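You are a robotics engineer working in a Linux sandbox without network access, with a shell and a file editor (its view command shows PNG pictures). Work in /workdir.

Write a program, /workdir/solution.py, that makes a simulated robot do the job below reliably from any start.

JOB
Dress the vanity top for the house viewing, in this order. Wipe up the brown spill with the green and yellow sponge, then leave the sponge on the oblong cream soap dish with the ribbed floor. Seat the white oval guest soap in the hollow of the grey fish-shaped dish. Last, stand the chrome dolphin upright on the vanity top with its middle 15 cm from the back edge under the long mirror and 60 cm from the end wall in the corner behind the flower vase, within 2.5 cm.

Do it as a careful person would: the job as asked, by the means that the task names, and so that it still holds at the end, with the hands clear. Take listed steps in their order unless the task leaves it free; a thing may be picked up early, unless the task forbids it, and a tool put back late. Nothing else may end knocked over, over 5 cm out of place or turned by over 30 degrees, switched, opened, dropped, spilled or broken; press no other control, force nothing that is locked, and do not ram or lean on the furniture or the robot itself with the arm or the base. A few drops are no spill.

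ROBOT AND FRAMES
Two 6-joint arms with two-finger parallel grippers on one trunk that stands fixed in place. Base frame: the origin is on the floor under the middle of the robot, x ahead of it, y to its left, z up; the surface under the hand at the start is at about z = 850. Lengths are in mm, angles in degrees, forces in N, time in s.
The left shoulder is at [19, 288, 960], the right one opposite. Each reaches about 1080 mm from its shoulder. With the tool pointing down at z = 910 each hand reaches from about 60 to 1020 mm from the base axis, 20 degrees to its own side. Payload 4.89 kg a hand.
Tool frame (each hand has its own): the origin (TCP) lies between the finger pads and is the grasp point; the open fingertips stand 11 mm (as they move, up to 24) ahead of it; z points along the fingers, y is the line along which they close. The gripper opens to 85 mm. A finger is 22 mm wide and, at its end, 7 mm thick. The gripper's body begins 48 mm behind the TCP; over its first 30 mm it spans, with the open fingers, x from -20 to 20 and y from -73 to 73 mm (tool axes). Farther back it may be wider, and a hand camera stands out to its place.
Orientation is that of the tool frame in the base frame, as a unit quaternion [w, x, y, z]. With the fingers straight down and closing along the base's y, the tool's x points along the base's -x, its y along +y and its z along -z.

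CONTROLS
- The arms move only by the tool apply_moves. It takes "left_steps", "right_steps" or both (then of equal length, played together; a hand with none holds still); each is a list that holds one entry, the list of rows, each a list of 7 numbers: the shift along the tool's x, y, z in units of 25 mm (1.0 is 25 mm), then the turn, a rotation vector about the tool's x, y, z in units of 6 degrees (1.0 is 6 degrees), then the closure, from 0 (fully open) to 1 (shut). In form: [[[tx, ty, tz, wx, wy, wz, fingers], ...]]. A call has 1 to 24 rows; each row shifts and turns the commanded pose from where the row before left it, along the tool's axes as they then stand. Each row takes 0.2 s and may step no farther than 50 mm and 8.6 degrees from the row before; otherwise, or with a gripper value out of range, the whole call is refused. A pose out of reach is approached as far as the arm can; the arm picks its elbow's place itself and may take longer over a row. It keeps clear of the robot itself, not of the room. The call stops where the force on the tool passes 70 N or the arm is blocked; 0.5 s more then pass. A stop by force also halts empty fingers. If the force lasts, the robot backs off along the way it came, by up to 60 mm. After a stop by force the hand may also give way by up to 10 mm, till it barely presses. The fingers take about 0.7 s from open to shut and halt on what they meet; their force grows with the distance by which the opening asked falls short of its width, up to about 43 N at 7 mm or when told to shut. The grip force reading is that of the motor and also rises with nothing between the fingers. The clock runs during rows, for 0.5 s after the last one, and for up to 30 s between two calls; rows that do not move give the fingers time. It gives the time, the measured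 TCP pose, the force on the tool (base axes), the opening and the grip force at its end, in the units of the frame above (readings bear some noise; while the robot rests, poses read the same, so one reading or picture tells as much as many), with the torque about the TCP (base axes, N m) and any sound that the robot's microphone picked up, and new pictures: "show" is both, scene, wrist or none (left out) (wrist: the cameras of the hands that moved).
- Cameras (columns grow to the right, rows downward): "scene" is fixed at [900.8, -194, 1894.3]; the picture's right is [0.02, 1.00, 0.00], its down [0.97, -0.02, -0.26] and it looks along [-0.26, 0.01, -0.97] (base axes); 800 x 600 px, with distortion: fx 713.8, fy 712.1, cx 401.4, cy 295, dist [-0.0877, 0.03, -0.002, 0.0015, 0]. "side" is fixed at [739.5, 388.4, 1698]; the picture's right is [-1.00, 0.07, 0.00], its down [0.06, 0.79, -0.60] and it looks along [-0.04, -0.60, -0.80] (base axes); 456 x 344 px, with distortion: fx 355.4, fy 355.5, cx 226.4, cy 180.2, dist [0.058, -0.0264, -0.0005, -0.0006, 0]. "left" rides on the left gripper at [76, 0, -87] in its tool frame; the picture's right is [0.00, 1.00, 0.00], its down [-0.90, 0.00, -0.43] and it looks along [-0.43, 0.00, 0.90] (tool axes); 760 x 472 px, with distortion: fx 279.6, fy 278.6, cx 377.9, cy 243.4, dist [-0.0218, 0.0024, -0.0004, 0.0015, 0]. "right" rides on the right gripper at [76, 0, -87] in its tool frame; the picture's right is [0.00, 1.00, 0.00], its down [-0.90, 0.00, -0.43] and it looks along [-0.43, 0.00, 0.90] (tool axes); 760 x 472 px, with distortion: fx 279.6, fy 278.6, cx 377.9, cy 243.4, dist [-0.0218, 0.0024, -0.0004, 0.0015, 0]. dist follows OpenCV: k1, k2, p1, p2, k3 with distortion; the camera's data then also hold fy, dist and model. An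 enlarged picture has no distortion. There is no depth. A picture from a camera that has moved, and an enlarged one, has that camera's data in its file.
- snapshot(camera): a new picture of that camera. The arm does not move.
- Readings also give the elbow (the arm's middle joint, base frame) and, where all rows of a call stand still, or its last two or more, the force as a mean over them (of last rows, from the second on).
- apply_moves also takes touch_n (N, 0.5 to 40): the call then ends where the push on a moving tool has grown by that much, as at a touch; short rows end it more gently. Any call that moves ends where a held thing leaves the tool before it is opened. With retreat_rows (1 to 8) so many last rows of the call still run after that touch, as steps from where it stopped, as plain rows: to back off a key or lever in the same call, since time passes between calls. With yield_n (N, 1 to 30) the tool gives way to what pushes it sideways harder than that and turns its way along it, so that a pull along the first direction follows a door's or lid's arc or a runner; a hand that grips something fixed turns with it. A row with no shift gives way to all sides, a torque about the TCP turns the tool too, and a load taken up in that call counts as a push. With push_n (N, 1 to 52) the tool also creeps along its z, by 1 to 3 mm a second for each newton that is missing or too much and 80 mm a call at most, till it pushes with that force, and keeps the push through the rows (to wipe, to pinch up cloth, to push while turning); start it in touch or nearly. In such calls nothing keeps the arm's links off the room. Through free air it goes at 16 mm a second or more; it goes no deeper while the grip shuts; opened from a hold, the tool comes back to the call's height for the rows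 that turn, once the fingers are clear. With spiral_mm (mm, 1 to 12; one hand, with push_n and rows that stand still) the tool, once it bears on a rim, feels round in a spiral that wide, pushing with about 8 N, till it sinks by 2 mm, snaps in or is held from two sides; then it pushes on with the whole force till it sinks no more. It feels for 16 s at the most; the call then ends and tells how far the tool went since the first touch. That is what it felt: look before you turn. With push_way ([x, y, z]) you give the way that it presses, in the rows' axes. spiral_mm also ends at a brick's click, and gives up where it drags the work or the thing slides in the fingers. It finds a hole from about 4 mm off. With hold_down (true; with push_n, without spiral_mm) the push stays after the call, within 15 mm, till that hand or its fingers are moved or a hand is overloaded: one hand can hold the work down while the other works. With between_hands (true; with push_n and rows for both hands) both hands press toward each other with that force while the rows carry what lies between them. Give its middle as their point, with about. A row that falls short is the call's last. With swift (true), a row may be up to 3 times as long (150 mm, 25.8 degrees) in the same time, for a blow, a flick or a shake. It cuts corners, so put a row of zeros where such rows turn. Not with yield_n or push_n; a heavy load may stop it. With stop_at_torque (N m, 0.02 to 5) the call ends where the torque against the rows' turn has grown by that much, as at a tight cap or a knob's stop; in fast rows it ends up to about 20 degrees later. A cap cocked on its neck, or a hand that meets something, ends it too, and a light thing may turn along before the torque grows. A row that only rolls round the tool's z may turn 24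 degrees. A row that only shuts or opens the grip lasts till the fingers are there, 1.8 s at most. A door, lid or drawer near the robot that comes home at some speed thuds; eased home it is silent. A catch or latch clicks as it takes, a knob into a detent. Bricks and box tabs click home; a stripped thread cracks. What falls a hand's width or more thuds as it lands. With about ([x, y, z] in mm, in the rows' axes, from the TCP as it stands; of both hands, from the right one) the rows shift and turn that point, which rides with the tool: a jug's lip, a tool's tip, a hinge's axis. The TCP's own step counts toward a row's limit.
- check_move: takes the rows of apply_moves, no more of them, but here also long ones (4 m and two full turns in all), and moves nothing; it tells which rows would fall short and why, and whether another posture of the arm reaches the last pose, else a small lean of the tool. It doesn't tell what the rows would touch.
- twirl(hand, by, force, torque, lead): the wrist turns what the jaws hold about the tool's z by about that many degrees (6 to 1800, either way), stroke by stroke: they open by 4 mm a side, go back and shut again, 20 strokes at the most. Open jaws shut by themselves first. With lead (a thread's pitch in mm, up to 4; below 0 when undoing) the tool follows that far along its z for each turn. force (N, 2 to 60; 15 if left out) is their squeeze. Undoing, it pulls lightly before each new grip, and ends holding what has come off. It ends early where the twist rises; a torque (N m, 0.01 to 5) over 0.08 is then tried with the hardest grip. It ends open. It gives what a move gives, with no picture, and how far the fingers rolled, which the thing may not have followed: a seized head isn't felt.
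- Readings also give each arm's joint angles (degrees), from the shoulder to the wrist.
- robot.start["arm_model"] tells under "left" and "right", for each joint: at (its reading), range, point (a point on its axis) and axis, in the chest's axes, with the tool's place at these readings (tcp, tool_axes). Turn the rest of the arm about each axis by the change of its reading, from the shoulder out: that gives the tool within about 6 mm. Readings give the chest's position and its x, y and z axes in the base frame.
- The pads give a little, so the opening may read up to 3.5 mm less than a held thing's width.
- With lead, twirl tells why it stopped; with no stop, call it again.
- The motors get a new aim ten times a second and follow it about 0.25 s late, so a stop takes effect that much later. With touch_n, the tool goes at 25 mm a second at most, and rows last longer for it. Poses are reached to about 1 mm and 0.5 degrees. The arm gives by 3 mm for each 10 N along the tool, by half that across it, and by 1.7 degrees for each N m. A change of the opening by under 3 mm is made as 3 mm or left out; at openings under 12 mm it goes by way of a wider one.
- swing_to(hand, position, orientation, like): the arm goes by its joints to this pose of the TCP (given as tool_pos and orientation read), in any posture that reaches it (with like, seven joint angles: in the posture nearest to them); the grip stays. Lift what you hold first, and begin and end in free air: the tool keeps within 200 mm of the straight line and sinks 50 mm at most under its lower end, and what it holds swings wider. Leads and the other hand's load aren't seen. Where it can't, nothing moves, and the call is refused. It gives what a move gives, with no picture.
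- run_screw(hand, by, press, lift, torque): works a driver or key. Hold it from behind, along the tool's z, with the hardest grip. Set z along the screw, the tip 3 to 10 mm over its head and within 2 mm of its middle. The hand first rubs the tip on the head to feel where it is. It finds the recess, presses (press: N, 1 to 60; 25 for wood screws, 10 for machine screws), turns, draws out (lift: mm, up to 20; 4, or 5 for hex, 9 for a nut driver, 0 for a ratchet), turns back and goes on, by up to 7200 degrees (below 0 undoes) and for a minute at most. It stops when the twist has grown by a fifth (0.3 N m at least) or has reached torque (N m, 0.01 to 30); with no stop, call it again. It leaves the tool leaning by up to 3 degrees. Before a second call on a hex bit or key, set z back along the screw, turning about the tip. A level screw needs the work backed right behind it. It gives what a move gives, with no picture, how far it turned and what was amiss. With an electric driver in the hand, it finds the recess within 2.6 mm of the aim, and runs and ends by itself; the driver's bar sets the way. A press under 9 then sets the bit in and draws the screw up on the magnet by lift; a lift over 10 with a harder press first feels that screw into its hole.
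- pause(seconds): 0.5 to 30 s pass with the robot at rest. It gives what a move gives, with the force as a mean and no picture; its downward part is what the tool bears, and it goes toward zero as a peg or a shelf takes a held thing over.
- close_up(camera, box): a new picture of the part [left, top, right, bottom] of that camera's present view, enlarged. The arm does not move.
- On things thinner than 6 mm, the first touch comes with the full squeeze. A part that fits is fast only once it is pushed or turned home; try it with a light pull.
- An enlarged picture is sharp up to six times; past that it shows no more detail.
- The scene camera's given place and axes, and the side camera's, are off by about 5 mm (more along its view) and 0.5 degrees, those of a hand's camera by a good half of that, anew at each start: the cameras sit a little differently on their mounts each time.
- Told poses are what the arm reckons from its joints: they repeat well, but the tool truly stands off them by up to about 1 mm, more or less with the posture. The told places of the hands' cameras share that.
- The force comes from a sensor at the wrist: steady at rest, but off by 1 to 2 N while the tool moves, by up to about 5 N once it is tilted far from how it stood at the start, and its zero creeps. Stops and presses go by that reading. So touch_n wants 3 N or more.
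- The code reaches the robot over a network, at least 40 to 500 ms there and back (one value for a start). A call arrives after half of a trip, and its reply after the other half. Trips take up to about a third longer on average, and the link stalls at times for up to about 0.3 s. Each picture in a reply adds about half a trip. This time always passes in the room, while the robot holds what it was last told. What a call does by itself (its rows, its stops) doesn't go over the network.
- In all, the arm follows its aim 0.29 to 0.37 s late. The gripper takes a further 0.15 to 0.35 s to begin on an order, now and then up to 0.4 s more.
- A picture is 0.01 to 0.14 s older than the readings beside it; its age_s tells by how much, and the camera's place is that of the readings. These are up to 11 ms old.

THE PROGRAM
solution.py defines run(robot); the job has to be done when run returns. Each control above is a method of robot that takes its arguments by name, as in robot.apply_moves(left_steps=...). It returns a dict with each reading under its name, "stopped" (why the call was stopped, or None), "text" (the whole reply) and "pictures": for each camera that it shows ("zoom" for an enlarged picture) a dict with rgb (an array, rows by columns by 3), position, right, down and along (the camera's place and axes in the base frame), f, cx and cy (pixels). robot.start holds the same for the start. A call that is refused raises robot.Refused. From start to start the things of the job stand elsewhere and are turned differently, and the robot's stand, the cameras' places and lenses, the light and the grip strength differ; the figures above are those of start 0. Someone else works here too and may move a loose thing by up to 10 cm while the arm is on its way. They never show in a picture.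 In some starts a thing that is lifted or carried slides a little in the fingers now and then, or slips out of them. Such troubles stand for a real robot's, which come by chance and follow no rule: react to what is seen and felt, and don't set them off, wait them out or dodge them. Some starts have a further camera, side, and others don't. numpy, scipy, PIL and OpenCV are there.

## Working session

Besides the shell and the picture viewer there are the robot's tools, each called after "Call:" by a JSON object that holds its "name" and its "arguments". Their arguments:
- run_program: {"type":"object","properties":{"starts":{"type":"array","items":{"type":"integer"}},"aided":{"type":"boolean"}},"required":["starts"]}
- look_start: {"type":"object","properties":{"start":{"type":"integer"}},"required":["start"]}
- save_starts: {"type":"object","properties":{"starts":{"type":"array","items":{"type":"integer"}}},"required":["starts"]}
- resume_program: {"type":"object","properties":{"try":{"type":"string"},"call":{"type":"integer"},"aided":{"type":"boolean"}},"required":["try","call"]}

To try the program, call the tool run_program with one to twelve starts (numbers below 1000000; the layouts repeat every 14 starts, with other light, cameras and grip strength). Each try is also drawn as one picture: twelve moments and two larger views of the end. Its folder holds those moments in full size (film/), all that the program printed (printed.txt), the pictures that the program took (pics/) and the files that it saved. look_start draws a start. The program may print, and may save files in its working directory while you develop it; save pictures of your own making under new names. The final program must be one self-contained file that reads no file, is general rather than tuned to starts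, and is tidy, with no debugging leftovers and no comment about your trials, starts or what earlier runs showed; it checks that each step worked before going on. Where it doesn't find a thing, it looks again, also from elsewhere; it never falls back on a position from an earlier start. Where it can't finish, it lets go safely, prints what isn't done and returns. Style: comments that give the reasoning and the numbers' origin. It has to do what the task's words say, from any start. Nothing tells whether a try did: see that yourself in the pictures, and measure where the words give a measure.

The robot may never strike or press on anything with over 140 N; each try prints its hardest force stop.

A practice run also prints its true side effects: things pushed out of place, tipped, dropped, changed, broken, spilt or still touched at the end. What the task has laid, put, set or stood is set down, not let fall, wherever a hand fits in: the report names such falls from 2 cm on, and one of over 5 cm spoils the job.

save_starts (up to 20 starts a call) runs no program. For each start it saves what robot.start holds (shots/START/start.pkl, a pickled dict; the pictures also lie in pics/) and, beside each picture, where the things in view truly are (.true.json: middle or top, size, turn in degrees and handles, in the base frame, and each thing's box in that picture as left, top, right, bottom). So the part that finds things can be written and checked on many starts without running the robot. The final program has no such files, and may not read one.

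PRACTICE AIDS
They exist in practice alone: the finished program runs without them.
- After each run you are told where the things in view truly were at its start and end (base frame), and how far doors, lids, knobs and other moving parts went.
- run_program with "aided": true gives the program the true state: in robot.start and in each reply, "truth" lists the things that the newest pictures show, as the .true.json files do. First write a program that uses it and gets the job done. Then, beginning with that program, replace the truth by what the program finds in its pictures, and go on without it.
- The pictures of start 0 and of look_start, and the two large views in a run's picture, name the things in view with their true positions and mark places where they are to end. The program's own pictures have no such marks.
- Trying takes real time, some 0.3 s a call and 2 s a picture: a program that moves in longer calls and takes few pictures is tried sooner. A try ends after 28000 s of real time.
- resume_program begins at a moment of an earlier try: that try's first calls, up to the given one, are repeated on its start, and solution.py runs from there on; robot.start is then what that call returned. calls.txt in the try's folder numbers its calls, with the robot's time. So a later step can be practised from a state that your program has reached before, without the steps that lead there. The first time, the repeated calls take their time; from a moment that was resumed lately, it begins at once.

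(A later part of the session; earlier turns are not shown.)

View /tmp/ends.png

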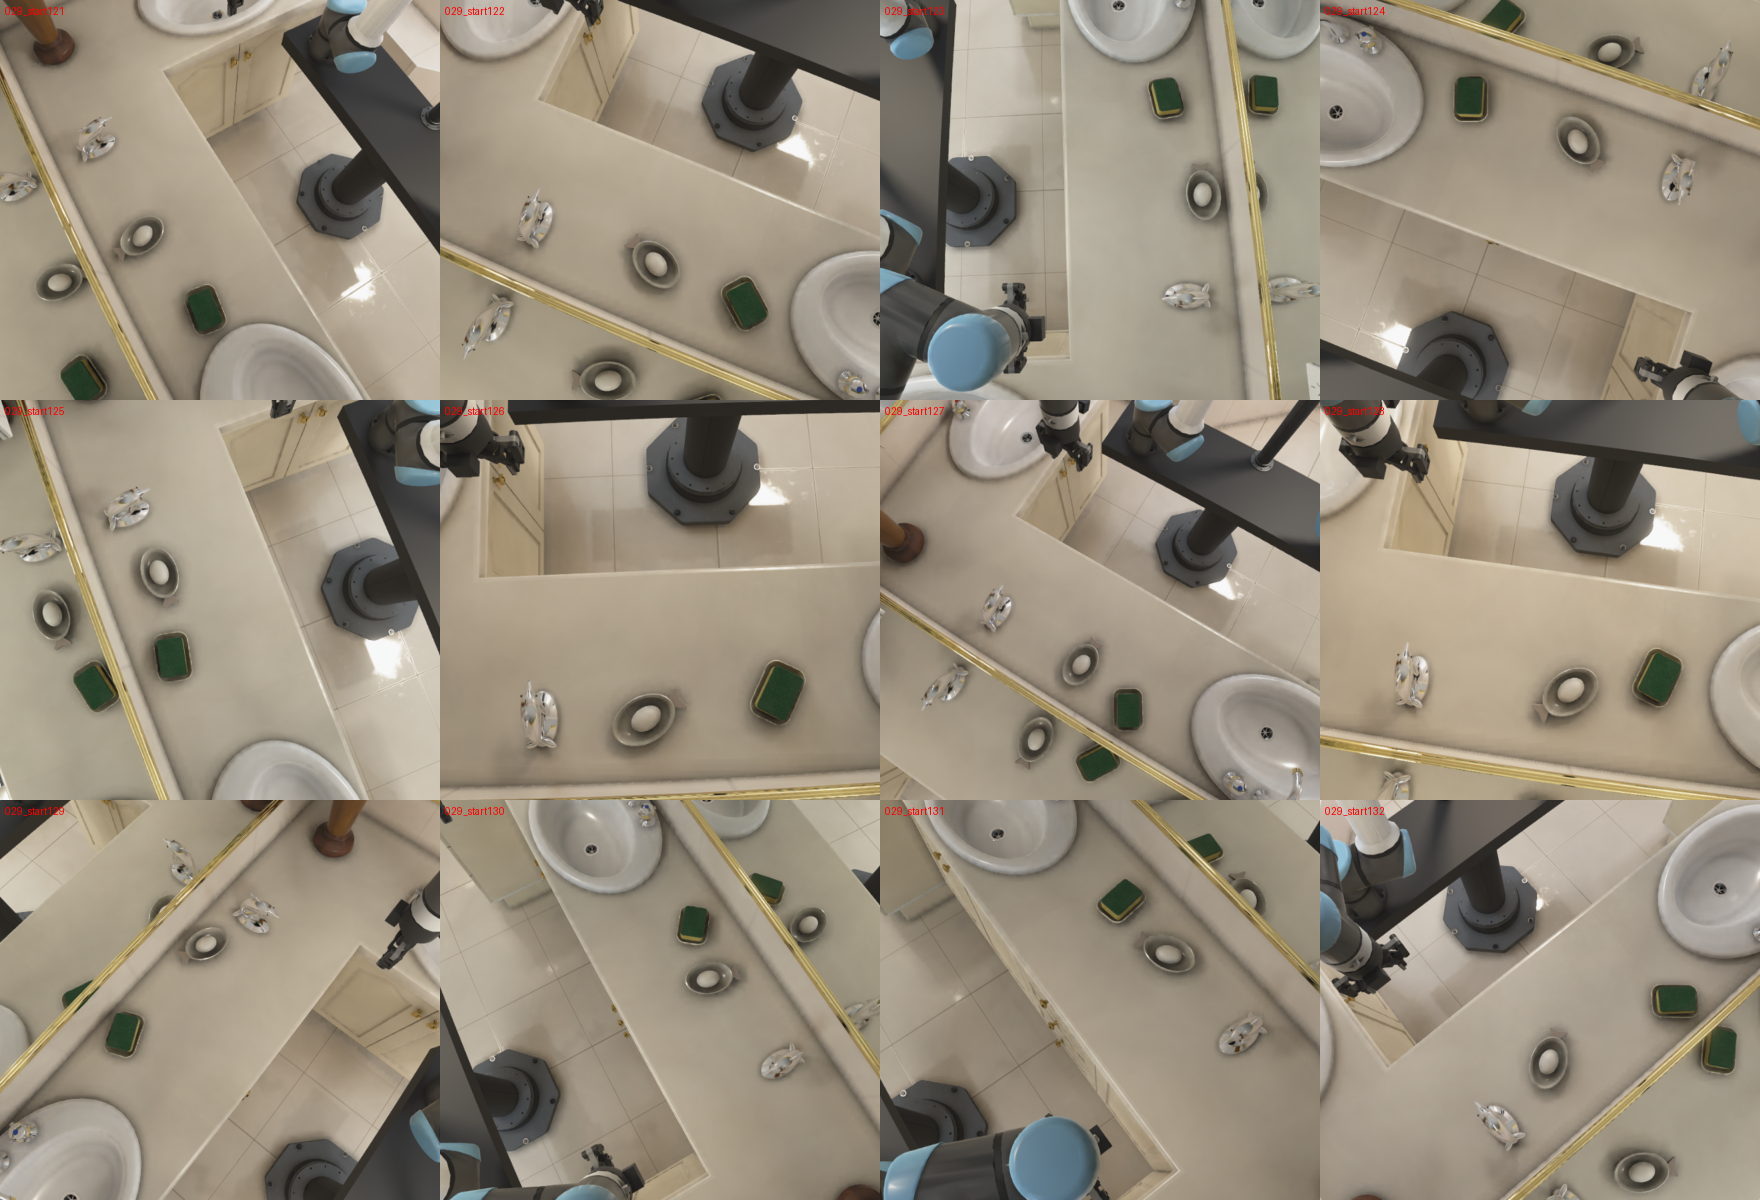

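```bash
cd /workdir && ls runs | tail -15; for s in 124 126 129 131; do echo "== $s"; cat runs/029_start$s/printed.txt; done; ls runs/029_start129; cat runs/029_start129/calls.txt | cut -c1-200
```

```text
027_start119
027_start120
028_start92
029_start121
029_start122
029_start123
029_start124
029_start125
029_start126
029_start127
029_start128
029_start129
029_start130
029_start131
029_start132
== 124
Looking again, because the dolphin slipped out of the fingers.
The spill is wiped up, and sponge, soap and dolphin are in their places.
== 126
Looking again, because no close view of the guest soap was to be had.
The spill is wiped up, and sponge, soap and dolphin are in their places.
== 129
The spill is wiped up, and sponge, soap and dolphin are in their places.
== 131
Looking again, because the dolphin slipped out of the fingers.
The spill is wiped up, and sponge, soap and dolphin are in their places.
calls.txt
film
film.png
pics
printed.txt
solution.py
1 3.6 s apply_moves
2 4.7 s apply_moves
3 4.8 s snapshot
4 8.4 s apply_moves
5 8.5 s snapshot
6 12.0 s apply_moves
7 13.9 s apply_moves
8 13.9 s snapshot
9 15.8 s apply_moves
10 33.7 s apply_moves
11 33.8 s snapshot
12 37.3 s apply_moves
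13 37.4 s snapshot
14 39.6 s apply_moves
15 39.6 s snapshot
16 50.1 s apply_moves
17 50.2 s snapshot
18 52.5 s apply_moves
19 52.6 s snapshot
20 54.6 s apply_moves
21 56.1 s apply_moves
22 57.5 s apply_moves
23 57.6 s snapshot
24 61.5 s apply_moves
25 63.0 s apply_moves
26 68.5 s apply_moves
27 69.8 s apply_moves
28 71.3 s apply_moves
29 71.4 s snapshot
30 74.7 s apply_moves
31 74.8 s snapshot
32 79.3 s apply_moves
33 79.3 s snapshot
34 82.0 s apply_moves
35 84.2 s apply_moves
36 85.7 s apply_moves
37 86.9 s apply_moves
38 87.0 s snapshot
39 88.9 s apply_moves
40 89.0 s snapshot
41 94.4 s apply_moves
42 94.4 s snapshot
43 101.1 s apply_moves
44 101.2 s snapshot
45 103.8 s apply_moves
46 103.8 s snapshot
47 105.9 s apply_moves
48 108.0 s apply_moves
49 109.5 s apply_moves
50 109.6 s snapshot
51 112.9 s apply_moves
52 113.0 s snapshot
53 116.3 s apply_moves
54 118.3 s apply_moves
55 119.6 s apply_moves
56 120.8 s apply_moves
57 120.9 s snapshot
58 123.7 s apply_moves
59 123.8 s snapshot
60 129.1 s apply_moves
61 129.1 s snapshot
62 134.1 s apply_moves
63 134.4 s snapshot
64 136.2 s apply_moves
65 136.3 s snapshot
66 138.6 s apply_moves
67 140.7 s apply_moves
68 142.3 s apply_moves
69 142.4 s snapshot
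70 145.6 s apply_moves
71 145.6 s snapshot
72 148.7 s apply_moves
73 151.4 s apply_moves
74 152.8 s apply_moves
75 154.3 s apply_moves
76 156.0 s apply_moves
77 156.1 s snapshot
78 160.5 s apply_moves
79 160.6 s snapshot
80 163.8 s apply_moves
81 163.9 s snapshot
82 167.4 s apply_moves
83 167.5 s snapshot
84 170.5 s apply_moves
85 172.4 s apply_moves
86 173.5 s apply_moves
87 173.6 s snapshot
88 178.6 s apply_moves
89 180.3 s apply_moves
90 181.7 s apply_moves
91 183.4 s apply_moves
92 185.0 s apply_moves
93 185.1 s snapshot
94 190.3 s apply_moves
95 190.4 s snapshot
```

```bash
cd /workdir && sed -n 1,460p solution.py
```

```text
"""Dress the vanity top: wipe the spill, put sponge and soap on their dishes, stand the dolphin.

Lengths are in mm and angles in degrees, in the robot's base frame.
A *spot* is [x, y, z, yaw] of a thing: the middle of its underside and the way of its long axis.
A *pose* is [x, y, z, yaw, roll, pitch] of a tool: 0, 0, 0 points straight down with the camera
toward the robot, and pitch turns about the line along which the fingers close.
"""
import itertools
from collections import Counter
from contextlib import suppress
from dataclasses import dataclass

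import cv2
import numpy as np
from scipy.spatial import cKDTree
from scipy.spatial.transform import Rotation

TOP = 850.0                                    # height of the vanity top
DEPTH = 450.0                                  # of the top, from back edge to front edge
BASIN = 1270.0                                 # from the end wall to the rim of the basin
FROM_BACK, FROM_END = 150.0, 600.0             # where the dolphin's middle is to stand
SPONGE, SOAP, DOLPHIN = "sponge", "guest soap", "dolphin"
RIBBED, FISH = "ribbed dish", "fish dish"
DISH_OF = {SPONGE: RIBBED, SOAP: FISH}

# The things' sizes, measured in rectified close-ups: length, width, height, corner radius.
SIZE = {SPONGE: (92, 62, 32, 8), SOAP: (63, 45, 33, 22), DOLPHIN: (139, 64, 136, 30),
        RIBBED: (123.5, 88.5, 23, 25), FISH: (134, 92, 28, 45)}
# How far above the top a thing rests in its dish. The sponge is wider than the ribbed floor and
# lies on the sloping walls.
SEAT = {SPONGE: 12.0, SOAP: 4.0}


class Mishap(Exception):
    """A step did not go as planned; the step is begun again from a fresh look."""


# ------------------------------------------------------------------------------------ geometry

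def wrap(angle, period=360.0):
    return (angle + period / 2) % period - period / 2


def heading(yaw):
    yaw = np.radians(yaw)
    return np.stack([np.cos(yaw), np.sin(yaw)], -1)


def length(vectors):
    return np.linalg.norm(vectors, axis=-1)


def unit(vectors):
    return vectors / np.maximum(length(vectors), 1e-9)[..., None]


def combinations(*choices):
    return np.array(list(itertools.product(*choices)), float)


def turned(points, yaw):
    """Points (2D or 3D) turned about the vertical."""
    cos, sin = np.cos(np.radians(yaw)), np.sin(np.radians(yaw))
    out = np.array(points, float)
    out[..., 0], out[..., 1] = (cos * out[..., 0] - sin * out[..., 1],
                                sin * out[..., 0] + cos * out[..., 1])
    return out


def placed(points, spot):
    """Points given in a thing's own axes, for the thing standing at this spot."""
    return turned(points, spot[3]) + spot[:3]


DOWN = np.diag([-1.0, 1.0, -1.0])


def tool_axes(poses):
    return Rotation.from_euler("ZXY", poses[..., 3:] * [1, 1, -1], degrees=True).as_matrix() @ DOWN


def raised(places, by):
    """Spots or poses moved up."""
    return places + by * np.eye(places.shape[-1])[2]


def effort(a, b):
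    """How long the move between two poses is; a degree takes as long as 4 mm."""
    return np.maximum(length((b - a)[..., :3]), 4 * length((b - a)[..., 3:]))


def sampled(corners, step):
    """The poses along a path, at most `step` apart by effort, without the first one."""
    legs = [np.linspace(a, b, int(effort(a, b) / step) + 2)[1:]
            for a, b in zip(corners, corners[1:]) if effort(a, b) > 0.1]
    return np.vstack(legs or [corners[-1]])


# -------------------------------------------------------------------------------------- seeing

def behind_balls(eye, points, centres, radii):
    """Whether the sight line from the eye to each point passes through one of the balls."""
    to_ball = centres - eye
    far = length(to_ball) > radii + 15                     # leaves out the camera's own housing
    edge = np.sqrt(1 - (radii[far] / length(to_ball[far])) ** 2)
    return (unit(points - eye) @ unit(to_ball[far]).T > edge).any(-1)


class Picture:
    """A picture freed of distortion, as the cues that tell the things from the beige top.

    The cues are logarithms, so their differences do not depend on brightness or colour cast.
    They are NaN outside the picture and behind the given balls (the arms and their load).
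    `shift` corrects the camera's told place, and `askew` bounds the error of its axes (radians).
    """

    def __init__(self, data, balls=None, shift=0.0, askew=0.0):
        self.eye, self.focal, self.askew = np.add(data["position"], shift), data["f"], askew
        lens = np.array([[data["f"], 0, data["cx"]], [0, data["fy"], data["cy"]], [0, 0, 1]])
        self.matrix = lens @ [data["right"], data["down"], data["along"]]
        size = data["rgb"].shape[1::-1]
        bending = np.array(data["dist"])
        maps = cv2.initUndistortRectifyMap(lens, bending, None, lens, size, cv2.CV_32F)
        logs = np.log(cv2.GaussianBlur(np.float32(data["rgb"]), (0, 0), 0.6) + 8)
        logs = cv2.remap(logs, *maps, cv2.INTER_LINEAR, borderValue=(np.nan,) * 3)
        red, green, blue = cv2.split(logs)
        self.cues = {"light": (green + blue) / 2, "green": green - red, "brown": red - blue}
        # The sponge is blanked out where it would mislead. Its pad (0.3 to 0.5 greener than all
        # else) has edges like a rim; its foam (0.6 yellower, the spill 0.25) passes for spill.
        for cue, colour, excess in (("light", green - red, 0.2), ("brown", green - blue, 0.4)):
            sponge = np.uint8(colour > np.nanmedian(colour) + excess)
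            self.cues[cue][cv2.dilate(sponge, np.ones((5, 5))) > 0] = np.nan
        if balls is not None:
            column, row = np.meshgrid(*(np.arange(1.5, side, 4) for side in size))
            rays = np.dstack([column, row, np.ones_like(row)]) @ np.linalg.inv(self.matrix).T
            hidden = np.uint8(behind_balls(self.eye, self.eye + rays, *balls))
            for values in self.cues.values():
                values[cv2.resize(hidden, size, interpolation=cv2.INTER_NEAREST) > 0] = np.nan

    def sample(self, cue, points, shifts=np.zeros((1, 3))):
        """The cue at each of the points (columns), moved by each of the shifts (rows)."""
        across, down, depth = (np.float32(self.matrix @ shifts.T)[:, :, None]
                               + np.float32(self.matrix @ (points - self.eye).T)[:, None])
        depth = np.maximum(depth, 1e-3)
        return cv2.remap(self.cues[cue], across / depth, down / depth, cv2.INTER_LINEAR,
                         borderValue=np.nan)

    def doubt(self, spot):
        """How far off a place on the top may be when it is read from this picture."""
        sight = self.eye - spot[:3]
        return 2 + self.askew * (sight @ sight) / sight[2]


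def mount_error(picture, tcp, axes, gap):
    """How far a hand's camera sits from its told place, in tool axes.

    Each open finger shows a light strip on its near face (x = 11), 1.7 to 7 mm out from the pad
    and ending at z = -26. The shift that lays these edges on the picture is the error.
    """
    edges = [((11, 1.7, z), (0, 1, 0)) for z in range(-24, 8, 2)]
    edges += [((11, 7, z), (0, -1, 0)) for z in range(-24, -8, 2)]
    edges += [((11, y, -26), (0, 0, 1)) for y in np.linspace(2.7, 6, 12)]
    points, inward = np.array(edges, float).transpose(1, 0, 2)
    points[:, 1] += gap / 2
    points, inward = (np.r_[one, one * (1, -1, 1)] @ axes.T for one in (points, inward))
    shift = np.zeros(3)
    for reach, step in ((12, 0.8), (1.2, 0.15)):
        shifts = shift + combinations(*[np.arange(-reach, reach + 0.01, step)] * 3)
        strip, beside = (picture.sample("light", tcp + points + aside * inward, shifts)
                         for aside in (0.2 + 0.8 * step, -0.2 - 0.8 * step))
        scores = mean_seen(np.tanh((strip - beside) / 0.8), 1)
        shift = shifts[scores.argmax()]
    return -shift @ axes if scores.max() > 0.3 else np.zeros(3)      # a true fit scores over 0.4


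def rounded(long, wide, corner, count):
    """Evenly spaced points round an oblong with rounded corners."""
    angle = np.arange(0.5, 361)
    ring = heading(angle) * corner + np.sign(heading(angle)) * (np.array([long, wide]) / 2 - corner)
    run = np.r_[0, np.cumsum(length(np.diff(ring, axis=0)))]
    at = np.linspace(0, run[-1], count, endpoint=False)
    return np.c_[np.interp(at, run, ring[:, 0]), np.interp(at, run, ring[:, 1])]


def marks(name, spot):
    """Points round a thing that must be in view for it to be found."""
    long, wide, high, corner = SIZE[name]
    ring = rounded(long + 12, wide + 12, corner, 16)
    return placed(np.r_[np.c_[ring, np.full(16, high)], np.c_[ring, np.zeros(16)]], spot)


# The dolphin's body from tail to nose (along, height, radius), from a rectified side view.
SPINE = np.array([(-53, 24, 5), (-52, 42, 6.5), (-46, 62, 9.5), (-35, 80, 13.5), (-19, 96, 16.5),
                  (0, 107, 18.5), (18, 113, 17), (35, 116, 12), (47, 117, 5.5), (68, 117, 2)])
EYES = np.array([(38, 14, 117), (38, -14, 117)])


def outline(name, eye, count):
    """A thing's outline as seen from the eye, in its own axes: points and the way out from each."""
    long, wide, high, corner = SIZE[name]
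    circle = heading(np.linspace(0, 360, count, endpoint=False))
    if name == SOAP:                          # an ellipsoid: a sphere's horizon, stretched
        half = np.array([long, wide, high]) / 2
        eye = eye / half - (0, 0, 1)
        across = np.linalg.svd(eye[None])[2][1:]
        horizon = eye / (eye @ eye) + np.sqrt(1 - 1 / (eye @ eye)) * circle @ across
        return (horizon + (0, 0, 1)) * half, unit(horizon / half)
    ring = {FISH: circle * (long / 2, wide / 2), DOLPHIN: circle * (56.5, 32) - (12.5, 0)}.get(name)
    if ring is None:
        ring = rounded(long, wide, corner, count)
    points = np.c_[ring, np.full(count, 6 if name == DOLPHIN else high)]
    along = np.roll(points, -1, 0) - np.roll(points, 1, 0)
    if name == SPONGE:                        # on the near side the 6 mm green pad shows its edge
        points[np.cross(along, eye - points)[:, 2] < 0, 2] -= 6
    out = unit(np.cross(along, eye - points))
    if name == DOLPHIN:                       # its oval foot, and both flanks of its body
        at = np.linspace(0, len(SPINE) - 1, count // 2)
        x, z, radius = (np.interp(at, range(len(SPINE)), column) for column in SPINE.T)
        spine = np.c_[x, 0 * x, z]
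        flank = unit(np.cross(np.gradient(spine, axis=0), eye - spine))
        points = np.r_[points, spine + radius[:, None] * flank, spine - radius[:, None] * flank]
        out = np.r_[out, flank, -flank]
        free = ~behind_balls(eye, points + 2 * out, spine, radius)
        inward = circle[::count // 8] @ np.linalg.svd(eye[None] - EYES[0])[2][1:]
        points = np.vstack([points[free], *(EYES[:, None] - 2.3 * inward)])
        out = np.r_[out[free], inward, inward]
    return points, out


def mean_seen(values, share):
    """The mean of each row's known values; a row with under this share known counts for less."""
    seen = np.isfinite(values)
    return np.where(seen, values, 0).sum(1) / np.maximum(seen.sum(1), share * values.shape[1])


def match(picture, name, spot, shifts, rough):
    """How well the thing shows (0 to 1) at the spot moved by each shift, roughly or exactly."""
    points, out = outline(name, turned(picture.eye - spot[:3], -spot[3]), 24 if rough else 48)
    step = max(2.2 if rough else 1.5, 1.2 * length(picture.eye - spot[:3]) / picture.focal)
    probes = points + np.multiply.outer([-9, *step * np.arange(-1.5, 2)], out)
    values = picture.sample("green" if name == SPONGE else "light",
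                            placed(probes.reshape(-1, 3), spot), shifts)
    core, inner, edge, outer, beyond = np.split(values, 5, axis=1)
    if name in (RIBBED, FISH):                # a thin bright rim between shaded walls
        rim = 2 * np.maximum(edge, outer) - beyond if rough else 2 * edge - outer
        return mean_seen(np.tanh((rim - inner) / 0.1), 0.75)
    # Greener or brighter than what lies around it, by about half of this.
    contrast = {SPONGE: 0.5, SOAP: 0.2, DOLPHIN: 0.12}[name]
    shows = np.tanh((inner + edge - outer - beyond) / contrast)
    # Shade and reflections turn an edge round in places; such an edge counts half.
    score = mean_seen(np.maximum(shows, -0.5 * shows), 0.75)
    if name == SPONGE:
        return score
    # Inside its outline the soap is smooth (under 0.04); the chrome is full of reflections (0.1).
    busy = mean_seen(np.minimum(abs(np.diff(core[:, ::1 if rough else 2], 2)), 0.2), 0.1)
    return score * np.interp(busy, (0.05, 0.09), (1, 0) if name == SOAP else (0, 1))


def best_match(picture, name, spot, turns, shifts, rough=False):
    scores = np.array([match(picture, name, spot + [0, 0, 0, by], shifts, rough) for by in turns])
    turn, shift = np.unravel_index(scores.argmax(), scores.shape)
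    return scores.max(), spot + np.r_[shifts[shift], turns[turn]]


def square(reach, step):
    return combinations(*[np.arange(-reach, reach + 0.01, step)] * 2, [0])


def track(picture, name, spot, reach=9):
    """The score and spot of a thing that is known to within `reach` and about 20 degrees."""
    _, spot = best_match(picture, name, spot, range(-20, 21, 4), square(reach, 1.5))
    return best_match(picture, name, spot, range(-4, 5), square(2, 0.5))


def search(picture, name, places):
    """The score and spot of a thing that is at one of these places, turned any way."""
    # The outline depends on the line of sight, so it is worked out anew for each 100 mm tile.
    _, tile = np.unique(places // 100, axis=0, return_inverse=True)
    found = []
    for group in (places[tile == index] for index in range(tile.max() + 1)):
        middle = group.mean(0)
        found += [best_match(picture, name, np.r_[middle, yaw], (-10, 0, 10), group - middle, True)
                  for yaw in range(0, 360 if name == DOLPHIN else 180, 30)]
    found.sort(key=lambda pair: -pair[0])
    return max((track(picture, name, spot) for _, spot in found[:10]), key=lambda pair: pair[0])


def pad_size(picture, spot):
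    """How large the sponge's green pad looks, as a share of the area that it has at this spot."""
    long, wide, high, _ = SIZE[SPONGE]
    green = picture.sample("green", placed(square(90, 1) + (0, 0, high), spot))
    return (green > np.nanmedian(picture.cues["green"]) + 0.2).sum() / (long * wide)


def dark_line(pictures, yaws, distances, span):
    """The score, direction and distance of the shaded crease where a wall stands on the top.

    The crease is sought `distances` away from the robot toward each yaw, over `span` to the left.
    """
    best = -np.inf, None, None
    for yaw in yaws:
        line = turned(combinations([0], span, [TOP]), yaw)
        score = 0
        for picture in pictures:
            near, crease, far = (
                picture.sample("light", line, turned(np.outer(distances + aside, [1, 0, 0]), yaw))
                for aside in (-18, 0, 18))
            darker = np.tanh((np.minimum(near, far) - crease) / 0.15)
            score += mean_seen(darker, 0.4) / len(pictures)
        if score.max() > best[0]:
            best = score.max(), yaw, distances[score.argmax()]
    return best

# ------------------------------------------------------------------------------------- the map

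# Each thing as upright blocks in its own axes: middle along it, half length, half width, foot,
# top and corner radius. The dolphin (nose toward +x) is its foot, tail, body and head. The
# fish's tail is given at both ends, so that it need not be told from the head.
BLOCKS = {name: [(0, long / 2, wide / 2, 0, high, corner)]
          for name, (long, wide, high, corner) in SIZE.items()}
BLOCKS[DOLPHIN] = [(-12, 58, 32, 0, 20, 28), (-52, 18, 30, 0, 90, 10),
                   (-11, 39, 24, 62, 136, 10), (40, 30, 19, 96, 133, 16)]
BLOCKS[FISH].append((0, 91, 20, 0, 29, 4))

# The score from which a match is the thing itself: just above what the rest of the scene scores
# with that outline. The order is that of the search: what is easiest to tell goes first, and its
# place is then ruled out for the others.
SURE = {SPONGE: 0.52, RIBBED: 0.48, FISH: 0.48, SOAP: 0.75, DOLPHIN: 0.63}
CLOSE_LOOK = 7.0        # a look whose doubt is under this is exact enough to work by
MOVED = 140.0           # how far to search: someone may move a thing by 100 mm


class Room:
    """What is known of the vanity: its walls, the things that stand on it and the spill."""

    def __init__(self):
        self.spots, self.doubts = {}, {}      # a thing in a hand is not listed
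        self.spill = None                     # the brown places, on a 2 mm grid
        self.yaw = 0.0                        # the way from the robot squarely to the mirror
        self.back = self.end = None           # the back edge that way, the end wall to its right

    def from_walls(self, points):
        """Distances of points from the back edge and from the end wall."""
        ahead, left = np.moveaxis(turned(points[..., :2], -self.yaw), -1, 0)
        return self.back - ahead, self.end + left

    def at(self, from_back, from_end, height=0.0):
        ahead, left, up = np.broadcast_arrays(self.back - from_back, from_end - self.end, height)
        return turned(np.stack([ahead, left, TOP + up], -1), self.yaw)

    def grid(self, step):
        """Places all over the stretch of the top that lies between the vase and the basin."""
        return self.at(*np.meshgrid(np.arange(44, DEPTH - 9, step), np.arange(330, BASIN, step)))

    def margin(self, points):
        """How far inside the vanity top points lie, from its long edges and from the basin."""
        from_back, from_end = self.from_walls(points)
        return np.min([from_back, DEPTH - from_back, BASIN - from_end], 0)

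    def others(self, *spare):
        return [name for name in self.spots if name not in spare]

    def distance(self, points, names):
        """Distance of points from the nearest of these things (below 0 inside)."""
        nearest = np.full(points.shape[:-1], np.inf)
        for name in names:
            spot = self.spots[name]
            x, y, z = np.moveaxis(turned(points - spot[:3], -spot[3]), -1, 0)
            for middle, long, wide, foot, top, corner in BLOCKS[name]:
                flat = np.hypot(np.maximum(abs(x - middle) - long + corner, 0),
                                np.maximum(abs(y) - wide + corner, 0)) - corner
                over = np.maximum(foot - z, z - top)
                outside = np.hypot(np.maximum(flat, 0), np.maximum(over, 0))
                nearest = np.minimum(nearest, outside + np.minimum(np.maximum(flat, over), 0))
        return nearest

    def clearance(self, centres, radii, spare=()):
        """The least gap between each set of balls and the walls, the vase and the things."""
        gap = self.distance(centres, self.others(*spare))
        if self.back is not None:
            from_back, from_end = self.from_walls(centres)
            height = centres[..., 2] - TOP
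            # Above the 170 mm splashback the mirror's frame and a power point stand out.
            wall = np.minimum(from_back, from_end) - np.where(height > 140, 25, 5)
            # The corner belongs to the vase. Its lilies begin 465 mm up and spread 300 mm from
            # its axis (triangulated from two views).
            corner = np.hypot(np.maximum(from_back - 165, 0), np.maximum(from_end - 185, 0))
            lilies = np.hypot(np.maximum(corner - 300, 0), np.maximum(465 - height, 0))
            gap = np.min([gap, wall, corner - 90, lilies], 0)
        return (gap - radii).min(-1)

    def crowding(self, places, name, spare=()):
        """By how much a thing on the top under these places would be too near an edge or a thing.

        A finger needs 25 mm beside it.
        """
        below = places[..., :3] * (1, 1, 0) + (0, 0, TOP + 10)
        apart = self.distance(below, self.others(name, *spare)) - SIZE[name][0] / 2
        return np.maximum(25 - apart, 0) + np.maximum(90 - self.margin(below), 0)

    def in_sight(self, eyes, points, names, margin=4.0):
        """Whether the sight lines from the eyes to the points pass these things."""
        slope = (eyes - points) / (eyes - points)[..., 2:]
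        tallest = max((SIZE[name][2] for name in names), default=0)
        return np.all([self.distance(points + up * slope, names) > margin
                       for up in range(0, tallest + 1, 15)], 0)

    def shows(self, picture, name):
        """Whether the thing would be well in view if it were still at its spot."""
        spot = self.spots[name]
        points = marks(name, spot)
        seen = np.isfinite(picture.sample("green", points)[0])
        if name != DOLPHIN and DOLPHIN in self.spots:     # the only thing tall enough to hide one
            seen &= self.in_sight(picture.eye, points, [DOLPHIN])
        return seen.mean() > 0.75 and unit(picture.eye - spot[:3])[2] > 0.55

    def dishes_under(self, name, spot):
        """The dishes that a sponge or soap at this spot lies in or on."""
        def under(dish):                      # beside a dish it tucks at most 12 mm under the rim
            offset = turned((spot - self.spots[dish])[:2], -self.spots[dish][3])
            return length(offset / (np.add(SIZE[dish][:2], SIZE[name][1]) / 2 - 12)) < 1

        return [dish for dish in DISH_OF.values()
                if name in DISH_OF and dish in self.spots and under(dish)]

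    def rested(self, name, spot):
        """The spot, at the height of what the thing would rest on there."""
        return np.r_[spot[:2], TOP + (SEAT[name] if self.dishes_under(name, spot) else 0), spot[3]]

    def places_for(self, name, reach):
        """The places within reach of a thing's last spot that no other thing rules out."""
        places = self.grid(4).reshape(-1, 3)
        if name in self.spots:
            places = places[length((places - self.spots[name][:3])[:, :2]) < reach]
        shared = DISH_OF.values() if name in DISH_OF else DISH_OF if name != DOLPHIN else ()
        return places[self.distance(places + (0, 0, 15), self.others(name, *shared)) > 8]

    def locate(self, picture, name, reach=0.0):
        """Seeks a thing at its last spot and within reach of it, and notes it if it shows."""
        last, found = self.spots.get(name), []
        if last is not None:
            slack = min(self.doubts[name] + picture.doubt(last), 27)
            found.append(track(picture, name, last, slack))
        places = self.places_for(name, reach)
        if len(places):
            found.append(search(picture, name, places))
        score, spot = max(found, key=lambda pair: pair[0])
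        rested = self.rested(name, spot)
        if rested[2] != spot[2]:
            score, spot = track(picture, name, rested, 15)
        if score < SURE[name]:
            return False
        if last is not None and name != DOLPHIN:          # alike at both ends: keep to the same one
            spot[3] = last[3] + wrap(spot[3] - last[3], 180)
        # A rough look does not overrule a closer one, unless it shows that the thing has moved.
        doubt = picture.doubt(spot)
        if (last is None or doubt < max(self.doubts[name], CLOSE_LOOK)
                or length(spot[:2] - last[:2]) > doubt + self.doubts[name]):
            self.spots[name], self.doubts[name] = spot, doubt
        return True
```

```bash
cd /workdir && sed -n 460,900p solution.py
```

```text
        return True

    def stains(self, picture, places):
        """Which places of a grid can be seen, and which of those are brown.

        The spill is 0.3 browner than the top around it, and shadows are under 0.1 browner.
        """
        brown = picture.sample("brown", places[0], places[:, 0] - places[0, 0])
        margin = 4 + picture.doubt(places.mean((0, 1)))
        seen = np.isfinite(brown) & self.in_sight(picture.eye, places, self.others(), margin)
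        if not seen.any():
            return seen, seen
        return seen, seen & (brown > np.median(brown[seen]) + 0.16)

    def find_spill(self, picture):
        """Notes the largest brown patch on the top, if it is more than a few drops."""
        places = self.grid(2)
        _, patches = cv2.connectedComponents(np.uint8(self.stains(picture, places)[1]))
        sizes = np.bincount(patches.ravel(), patches.ravel() > 0)
        if sizes.max() > 100:
            self.spill = places[patches == sizes.argmax(), :2]


def hand_balls(gap):
    """The hand as balls (x, y, z, radius in tool axes), from pictures of it at three openings."""
    tip = np.interp(gap, [38, 59, 85], [24, 20, 12])
    finger = [(x, gap / 2 + 6, tip - back, 8) for x in (-4, 4) for back in (7, 20, 32)]
    finger += [(0, gap / 2 + 17, tip - 48, 16), (0, gap / 4 + 38, -62, 16), (0, 54, -82, 17),
               (0, 16, -70, 25)]
    column = [(0, 0, z, 41) for z in range(-115, -276, -40)]
    fittings = [(81, 0, -99, 21), (52, 0, -115, 10), (-42, 0, -101, 22)]    # camera, stalk, box
    return np.array(finger + [(x, -y, z, r) for x, y, z, r in finger] + column + fittings)


# The things that are carried, as balls in their own axes.
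BALLS = {SPONGE: [(x, y, 16, 17) for x in (-34, -11, 11, 34) for y in (-19, 0, 19)],
         SOAP: [(x, y, 17, 17) for x, y in ((-16, 0), (16, 0), (0, -8), (0, 8))],
         DOLPHIN: [(x, y, 12, 12) for x in (-60, -40, -12, 16, 34) for y in (-21, 21)]
         + [(-50, 0, 55, 20), (-25, 0, 105, 30), (15, 0, 105, 28), (52, 0, 116, 18)]}


@dataclass
class Grasp:
    """How a thing sits in the hand."""
    name: str
    yaw: float            # the tool's yaw less the thing's
    pitch: float          # the tool's pitch while the thing is level
    point: np.ndarray     # the TCP in the thing's axes
    width: float          # of the thing between the fingers, unsqueezed
    origin: np.ndarray = None     # the spot from which it was taken

    def in_tool(self, points):
        return (points - self.point) @ tool_axes(np.array([0, 0, 0, self.yaw, 0, self.pitch]))

    def balls(self):
        balls = np.array(BALLS[self.name], float)
        return np.c_[self.in_tool(balls[:, :3]), balls[:, 3]]

    def poses(self, spots, roll=0.0, pitch=0.0):
        """Tool poses that put the thing at these spots, tipped by roll and pitch."""
        spots = np.atleast_2d(spots)
        poses = np.zeros((len(spots), 6))
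        poses[:, 3], poses[:, 4], poses[:, 5] = spots[:, 3] + self.yaw, roll, self.pitch + pitch
        poses[:, :3] = spots[:, :3] - tool_axes(poses) @ self.in_tool(np.zeros(3))
        return poses

    def spot(self, pose):
        """Where the thing is with the tool at this pose."""
        return np.r_[pose[:3] + tool_axes(pose) @ self.in_tool(np.zeros(3)), pose[3] - self.yaw]


# ------------------------------------------------------------------------------------- the arm

class Arm:
    """One arm: its geometry, its latest readings and its plain moves."""

    def __init__(self, robot, side):
        self.robot, self.side, self.reply = robot, side, robot.start
        self.closure, self.grasp = 0.0, None
        self.mount = mount_error(Picture(robot.start["pictures"][side]), self.reading("tool_pos"),
                                 self.axes, self.gap)
        # Joints 2, 3 and 4 turn in one upright plane; the wrist stands off to its side.
        model = robot.start["arm_model"][side]
        point, across = np.array(model["point"]), np.array(model["axis"][1])
        roll_axis = np.array(model["axis"][6])
        self.base = point[0] + robot.start["chest position"]
        self.upper, self.fore = length(np.cross([point[3] - point[1], point[4] - point[3]], across))
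        self.offset = (point[5] - point[0]) @ across
        self.link = length(np.cross(point[6] - point[5], roll_axis))
        self.tool = abs((model["tcp"] - point[5]) @ roll_axis)
        self.roll_limit = model["range"][6][1] - 8

    def reading(self, name):
        return self.reply[f"{self.side}_{name}"]

    @property
    def gap(self):
        return self.reading("finger_gap")

    @property
    def loaded(self):
        """Whether the fingers press on something; with nothing between them they read 0.2 N."""
        return self.reading("finger_force") > 2 and self.gap > 18

    @property
    def axes(self):
        return Rotation.from_quat(np.roll(self.reading("orientation"), -1)).as_matrix()

    @property
    def pose(self):
        angles = Rotation.from_matrix(self.axes @ DOWN).as_euler("ZXY", degrees=True) * [1, 1, -1]
        return self.unwound(np.r_[self.reading("tool_pos"), angles][None])[0]

    def wrist(self, poses):
        """The wrist's middle, the forearm's end, the way the arm points and the last joint."""
        axes = tool_axes(poses)
        wrist = poses[:, :3] - self.tool * axes[:, :, 2]
        x, y, _ = (wrist - self.base).T
        way = np.degrees(np.arctan2(y, x) - np.arcsin(np.clip(self.offset / np.hypot(x, y), -1, 1)))
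        across = np.c_[heading(way + 90), 0 * way]
        link = unit(np.cross(axes[:, :, 2], across))
        roll = np.degrees(np.arctan2((axes[:, :, 1] * link).sum(1), -(axes[:, :, 0] * link).sum(1)))
        roll = way - poses[:, 3] + wrap(roll - way + poses[:, 3])
        bend = wrist - self.link * link
        return wrist, bend, bend - self.offset * across, roll

    def unwound(self, poses):
        """The same poses, with whole turns of yaw taken out so that the last joint is in range."""
        poses = poses.copy()
        poses[:, 3] += 360 * np.round(self.wrist(poses)[3] / 360)
        return poses

    def holding(self, grasp, spot):
        """The pose in which this grasp holds its thing at the spot."""
        return self.unwound(grasp.poses(spot))[0]

    def slack(self, poses):
        """By how much the arm could stretch farther at these poses (below 0: out of reach)."""
        _, _, forearm, roll = self.wrist(poses)
        slack = self.upper + self.fore - length(forearm - self.base)
        return np.where(abs(roll) > self.roll_limit, -99.0, slack)

    def balls(self, poses, gap, grasp):
        """Hand, wrist and load as balls: centres for each pose, and radii."""
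        local = np.vstack([hand_balls(gap)] + ([grasp.balls()] if grasp else []))
        centres = poses[:, None, :3] + local[:, :3] @ tool_axes(poses).transpose(0, 2, 1)
        wrist, bend, forearm, _ = self.wrist(poses)
        links = [wrist + share * (bend - wrist) for share in (0.6, 1.2)]
        links += [bend + share * (forearm - bend) for share in (0.4, 0.8, 1.2)]
        links += [forearm + back * unit(self.base - forearm) for back in (70, 140)]
        return (np.concatenate([np.stack(links, 1), centres], 1),
                np.r_[[48.0] * len(links), local[:, 3]])

    def cover(self):
        """Balls round all of the arm that may hide the top from a camera, as it now stands."""
        centres, radii = self.balls(self.pose[None], self.gap, self.grasp)
        if self.grasp:                        # a load may sit a little otherwise than it was taken
            radii[-len(BALLS[self.grasp.name]):] += 3
        forearm = np.linspace(self.wrist(self.pose[None])[2][0], self.reading("elbow"), 8)
        return np.r_[centres[0], forearm], np.r_[radii + 5, [60] * len(forearm)]

    def send(self, rows, **options):
        self.reply = self.robot.apply_moves(**{f"{self.side}_steps": [rows]}, **options)
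        return self.reply["stopped"]

    def follow(self, corners, step=32.0, **options):
        """Goes through these poses by `step` mm a row. Returns why it was stopped, or None."""
        poses = sampled([self.pose, *corners], step)
        for first in range(0, len(poses), 24):
            here, axes, rows = self.pose[:3], self.axes, []
            for pose in poses[first:first + 24]:
                new_axes = tool_axes(pose)
                turn = Rotation.from_matrix(axes.T @ new_axes).as_rotvec(degrees=True)
                shift = axes.T @ (pose[:3] - here)
                if length(shift) > 50 or length(turn) > 8.6:
                    return "the arm fell behind its path"
                rows.append([*map(float, shift / 25), *map(float, turn / 6), self.closure])
                here, axes = pose[:3], new_axes
            if self.send(rows, **options):
                return self.reply["stopped"]
        return None

    def set_gap(self, gap):
        """Drives the fingers toward this opening and waits for them."""
        self.closure = float(np.clip(1 - gap / 85, 0, 1))
        self.send([[0.0] * 6 + [self.closure]])


# ------------------------------------------------------------------------------------ planning

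@dataclass(frozen=True)
class Handling:
    """How one kind of thing is gripped, carried and set down."""
    height: float       # of the TCP over the thing's underside
    squeeze: float      # the opening asked for while it is held
    hover: float        # how high it is lifted; low, so that it comes to no harm if it slips
    sides: tuple        # ways to grip it: tool yaw less the thing's, width there, cost
    shifts: tuple       # of the grip along the thing
    tip: float          # how far it may be tipped when it is let go
    pace: float         # mm a row while it is carried


HANDLING = {
    # By the upper two thirds, so that the fingertips stay off the top while it wipes and above
    # the rim when it lies in the dish. 42 mm squeeze it with about 6 N.
    SPONGE: Handling(35, 42, 38, ((0, 65, 0), (180, 65, 0)), (0, -12, 12), 20, 22),
    # The fingertips end 9 mm under its widest girth. End to end it is held less surely.
    SOAP: Handling(29, 0, 42, ((0, 46, 0), (180, 46, 0), (90, 64, 60), (270, 64, 60)),
                   (0,), 12, 18),
    # By the thickest part of the body, which is above the foot's middle, so that it hangs upright.
    DOLPHIN: Handling(112, 0, 20, ((0, 37, 0), (180, 37, 0)), (0,), 0, 13),
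}
NO_WAY = 1e4            # the cost of a pose that is out of reach or would hit something


def opening(grasp):
    """The opening with which the fingers come down round a thing."""
    return min(85.0, grasp.width + (40 if grasp.name == DOLPHIN else 24))


def clearance(room, arm, poses, gap, grasp=None, spare=()):
    """The least gap that hand, wrist and load leave at each pose."""
    centres, radii = arm.balls(poses, gap, grasp)
    own = len(radii) - (len(BALLS[grasp.name]) if grasp else 0)
    # The top's height is known exactly, so a gap there counts thrice. The load may touch it.
    over_top = 3 * (centres[:, :own, 2] - radii[:own] - TOP).min(1)
    return np.minimum(room.clearance(centres, radii, spare), over_top)


def strain(room, arm, poses, rise, gap, grasp=None, spare=()):
    """The cost of coming straight down to each pose from `rise` above it."""
    slack = np.minimum(arm.slack(poses), arm.slack(raised(poses, rise)))
    cost = np.where(slack < 4, NO_WAY, np.maximum(15 - slack, 0))
    within = cost < NO_WAY
    if within.any():
        least = np.min([clearance(room, arm, raised(poses[within], up), gap, grasp, spare)
                        for up in (0, rise / 2, rise)], 0)
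        cost[within] += np.where(least < -3, NO_WAY, 0.5 * np.maximum(14 - least, 0) ** 2)
    return cost


def rise_for(grasp):
    """How far above the grip the open fingertips pass 12 mm over the thing."""
    return SIZE[grasp.name][2] - grasp.point[2] + 32


def grip_strain(room, arm, grasp):
    """The cost of bringing the open hand down round the thing where it now lies, and lifting it."""
    name, spot = grasp.name, room.spots[grasp.name]
    pose, dishes = arm.holding(grasp, spot)[None], room.dishes_under(name, spot)
    if name == SOAP and FISH in dishes:                   # would pinch the dish's wall with it
        return NO_WAY
    cost = strain(room, arm, pose, rise_for(grasp), opening(grasp), spare=(name, *dishes))
    if name != DOLPHIN:                       # may lie under the dolphin, with no room overhead
        cost += strain(room, arm, raised(pose, HANDLING[name].hover), 0, grasp.width, grasp,
                       (name, *DISH_OF.values()))
    return cost[0]


def plan_release(room, arm, grasp, target):
    """The best pose for setting the held thing down at the target spot, and its cost."""
    name, tip = grasp.name, HANDLING[grasp.name].tip
    if name == DOLPHIN:                       # may face any way, but best as it stood
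        turns, costs = np.arange(-180, 180, 15), 0.3 * abs(np.arange(-180, 180, 15))
    else:                                     # lies along its dish, either way round
        turns = np.add.outer([0, 180], [0, -6, 6]).ravel()
        costs = 3 * abs(wrap(turns, 180))
    tips = np.arange(-tip, tip + 1, 4)
    index, roll, pitch = combinations(range(len(turns)), tips, tips[abs(tips) <= 8]).T
    index = index.astype(int)
    poses = arm.unwound(grasp.poses(target + np.outer(turns[index], [0, 0, 0, 1]), roll, pitch))
    cost = costs[index] + 4 * abs(roll) + 5 * abs(pitch)
    cost += strain(room, arm, poses, max(HANDLING[name].hover, rise_for(grasp)), grasp.width + 8,
                   grasp, (name, DISH_OF.get(name)))
    return poses[cost.argmin()], cost.min()


def plan_wipe(room, arm, grasp, spill):
    """The stroke that rubs most of the spill and touches nothing: ends, cost and what it skimps."""
    middle = (spill.min(0) + spill.max(0)) / 2
    spill = spill[::len(spill) // 80 + 1]
    along = np.arange(-60, 61, 10)
    best = None, NO_WAY, spill
    for yaw, way in itertools.product(range(0, 360, 20), (90, 0)):
        for aside in (0, -10, 10, -20, 20):
            places = middle + aside * heading(yaw + way + 90) + np.outer(along, heading(yaw + way))
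            spots = np.c_[places, np.full((len(along), 2), (TOP, yaw))]
            poses = grasp.poses(spots)
            poses[:, 3] = arm.unwound(poses)[len(along) // 2, 3]
            if arm.slack(raised(poses, 20)).max() < 8:
                break
            free = ((arm.slack(raised(poses, 20)) > 8) & (room.margin(places) > 35)
                    & (clearance(room, arm, poses, 46, grasp, (SPONGE,)) > 9))
            runs = np.split(np.arange(len(along)), np.flatnonzero(~free))
            run = max((run[free[run]] for run in runs), key=len)
            if len(run) < 4:
                continue
            # A bit of the spill is done once 40 mm of the sponge's inner part have passed over it.
            under = abs(turned(spill[:, None] - places[run], -yaw)) < (42, 24)
            rubbed = np.minimum(under.all(2).sum(1) / 4, 1)
            cost = (300 * (1 - rubbed.mean()) + 3 * (len(along) - len(run)) + 0.3 * abs(aside)
                    + 0.05 * abs(poses[0, 3] - arm.pose[3]))
            if cost < best[1]:
                best = poses[run[[0, -1]]], cost, spill[rubbed < 1]
    return best


def plan_grasp(room, arms, name, target, spill, tried):
    """The arm and grasp that serve best for picking the thing up and all that follows, or None."""
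    how, spot = HANDLING[name], room.spots[name]
    options = []
    for arm, (yaw, width, cost), shift in itertools.product(arms, how.sides, how.shifts):
        for pitch in range(-40, 41, 10):
            # Leaning fingers reach less deep, so the TCP goes lower and their tips stay central.
            lean = np.radians(pitch)
            point = np.r_[shift, 0, how.height] - np.r_[14 * np.sin(lean) * heading(yaw),
                                                        14 * (1 - np.cos(lean))]
            grasp = Grasp(name, yaw, pitch, point, width)
            total = (cost + 1.5 * abs(shift) + 0.03 * pitch ** 2 + grip_strain(room, arm, grasp)
                     + 0.03 * effort(arm.pose, arm.holding(grasp, spot))
                     + 10 * tried[name, arm.side, yaw, pitch] ** 2)
            options.append((total, arm, grasp))
    best, least = None, NO_WAY
    for cost, arm, grasp in sorted(options, key=lambda option: option[0]):
        if cost < least:
            cost += plan_release(room, arm, grasp, target)[1]
        if cost < least and len(spill):
            # A first stroke that is fair will do; what it leaves gets a stroke of its own.
            cost += max(plan_wipe(room, arm, grasp, spill)[1] - 60, 0)
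        if cost < least:
            best, least = (arm, grasp), cost
    return best


def plan_nudge(room, arms, name):
    """The arm and the stroke with which the shut fingertips push a thing to a better place.

    That is the middle of its dish if it lies on this, or else 45 mm out into the open.
    """
    spot, dish = room.spots[name], DISH_OF.get(name)
    if dish in room.dishes_under(name, spot):             # the fingertips pass just over the rim
        shifts, costs, height = [room.spots[dish][:2] - spot[:2]], [0], SIZE[dish][2] + 2
    else:
        shifts, height = 45 * heading(np.arange(0, 360, 15)), 10
        start, *later = (room.crowding(spot[:3] + np.pad(share * shifts, ((0, 0), (0, 1))), name)
                         for share in (0, 0.3, 1))
        costs = np.where(later[0] > start + 1, NO_WAY, 10 * later[1])
    ring = turned(rounded(*SIZE[name][:2], SIZE[name][3], 24), spot[3])
    # The push comes from a flat side of the fingers, which lies 11 or 7 mm from their middle.
    turn, pitch = combinations((0, 90, 180, 270), range(-40, 41, 10)).T
    flank = np.where(turn % 180, 7, 11)
    best, least = None, NO_WAY
    for arm, (shift, cost) in itertools.product(arms, zip(shifts, costs)):
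        way = unit(shift)
        tips = spot[:2] + np.outer((ring @ way).min() - flank, way)
        poses = np.c_[tips, TOP + height + 11 * abs(np.sin(np.radians(pitch))),
                      turn + np.degrees(np.arctan2(way[1], way[0])), 0 * turn, pitch]
        poses[:, :3] -= 24 * tool_axes(poses)[:, :, 2]    # shut, they end 24 mm ahead of the TCP
        first, last = (arm.unwound(poses) + np.r_[by, 0, 0, 0, 0] for by in (-12 * way, shift))
        total = (cost + 0.03 * pitch ** 2 + 0.03 * effort(arm.pose, first)
                 + strain(room, arm, first, 45, 0) + strain(room, arm, last, 45, 0, None, (name,)))
        if total.min() < least:
            best, least = (arm, first[total.argmin()], last[total.argmin()]), total.min()
    if best is None:
        raise Mishap(f"the {name} can be neither gripped nor pushed free")
    return best


# Ways round what is in the way: how much higher, how far aside in x and y, how much turned, and
# whether as a bow through one waypoint (0) or as out, along and back (1).
DETOURS = combinations((0, 25, 60, 110, 170), range(-180, 181, 20), range(-180, 181, 90),
                       range(-120, 121, 30), (0, 1))


def plan_route(room, arm, goal, spare=()):
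    """The corners of a short clear path to the goal, or None.

    A load is kept low and away from the top's edges and from other things, in case it slips.
    """
    ends = np.array([arm.pose, goal])
    at_ends = clearance(room, arm, ends, arm.gap, arm.grasp, spare)

    def free(poses):
        # 10 mm of room all the way, save close to an end that has less itself.
        wanted = np.minimum(10, (at_ends - 1 + 0.1 * effort(poses[:, None], ends)).min(1))
        good = clearance(room, arm, poses, arm.gap, arm.grasp, spare) >= wanted
        if arm.grasp:
            good &= room.margin(poses) >= min(50, room.margin(ends).min() - 1)
        return good & (arm.slack(poses) >= min(3, arm.slack(ends).min() - 1))

    up, x, y, turn, spread = DETOURS.T
    # Each end is left upward and a little toward the shoulder, which keeps the hand in reach.
    first, last = (end + np.outer(np.maximum(ends[:, 2].min() + up - end[2], 0),
                                  [*0.4 * unit(arm.base[:2] - end[:2]), 1, 0, 0, 0])
                   for end in ends)
    via = (first + last) / 2 + np.c_[x, y, abs(first - last)[:, 2] / 2, turn, 0 * x, 0 * x]
    along = (last - first) * np.outer(spread, [0.5, 0.5, 0, 0, 0, 0])
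    paths = np.stack(np.broadcast_arrays(ends[0], first, via - along, via + along, last, goal), 1)
    legs = effort(paths[:, :-1], paths[:, 1:])
    cost = legs.sum(1) + abs(DETOURS) @ [0.1, 0.1, 0.1, 0.5, 10]
    if arm.grasp:
        passed = np.linspace(paths[:, :-1, :3], paths[:, 1:, :3], 11)[1::2]
        cost += 20 * up + (legs * room.crowding(passed, arm.grasp.name, spare).mean(0)).sum(1) / 15
    for batch in np.array_split(paths[cost.argsort()], 50):
        for path in batch[free(batch[:, 1:5].reshape(-1, 6)).reshape(-1, 4).all(1)]:
            if free(sampled(path, 12)).all():
                return path[1:]
    return None


CAMERA = np.array([76.0, 0.0, -87.0])                            # on the hand, in tool axes
CAMERA_AXES = np.array([[0, 1, 0], [-0.9, 0, -0.43], [-0.43, 0, 0.9]])    # right, down, along


def plan_view(room, arm, points, near, subject=None):
    """Poses close to `near` from which the hand's camera looks down on the points, best first."""
    if arm.grasp:                             # a load stays low and level
        rises, pitches = (0, 6), (arm.grasp.pitch,)
    else:
        rises, pitches = (50, 90, 140), (near[5], near[5] / 2, 0, -15, 15)
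    steps = range(-160, 161, 40)
    x, y, up, turn, pitch = combinations(steps, steps, rises, (0, -45, 45, -90, 90), pitches).T
    poses = np.c_[near[:3] + np.c_[x, y, up], near[3] + turn, 0 * x, pitch]
    poses = poses[(arm.slack(poses) > 6) & (room.margin(poses) > 70 if arm.grasp else True)]
    axes = tool_axes(poses)
    local = (points - poses[:, None, :3]) @ axes
    right, down, along = np.moveaxis((local - CAMERA) @ CAMERA_AXES.T, -1, 0)
    balls = np.vstack([hand_balls(arm.gap)] + ([arm.grasp.balls()] if arm.grasp else []))
    seen = ((abs(right) < 1.2 * along) & (abs(down) < 0.8 * along)
            & ~behind_balls(CAMERA, local, balls[:, :3], balls[:, 3] + 6))
    eyes = poses[:, :3] + axes @ CAMERA
    if DOLPHIN in room.spots and subject != DOLPHIN:      # the only thing tall enough to hide one
        seen &= room.in_sight(eyes[:, None], points, [DOLPHIN])
    sight = unit(eyes - points.mean(0))
    cost = (400 * (1 - seen.mean(1)) + 250 * (1 - sight[:, 2]) + 0.15 * effort(poses, near)
            + 0.05 * effort(poses, arm.pose))
    if arm.grasp:
        cost += room.crowding(poses, arm.grasp.name)
    poses = poses[cost.argsort()[:300]]
    return poses[clearance(room, arm, poses, arm.gap, arm.grasp) > 12]
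```

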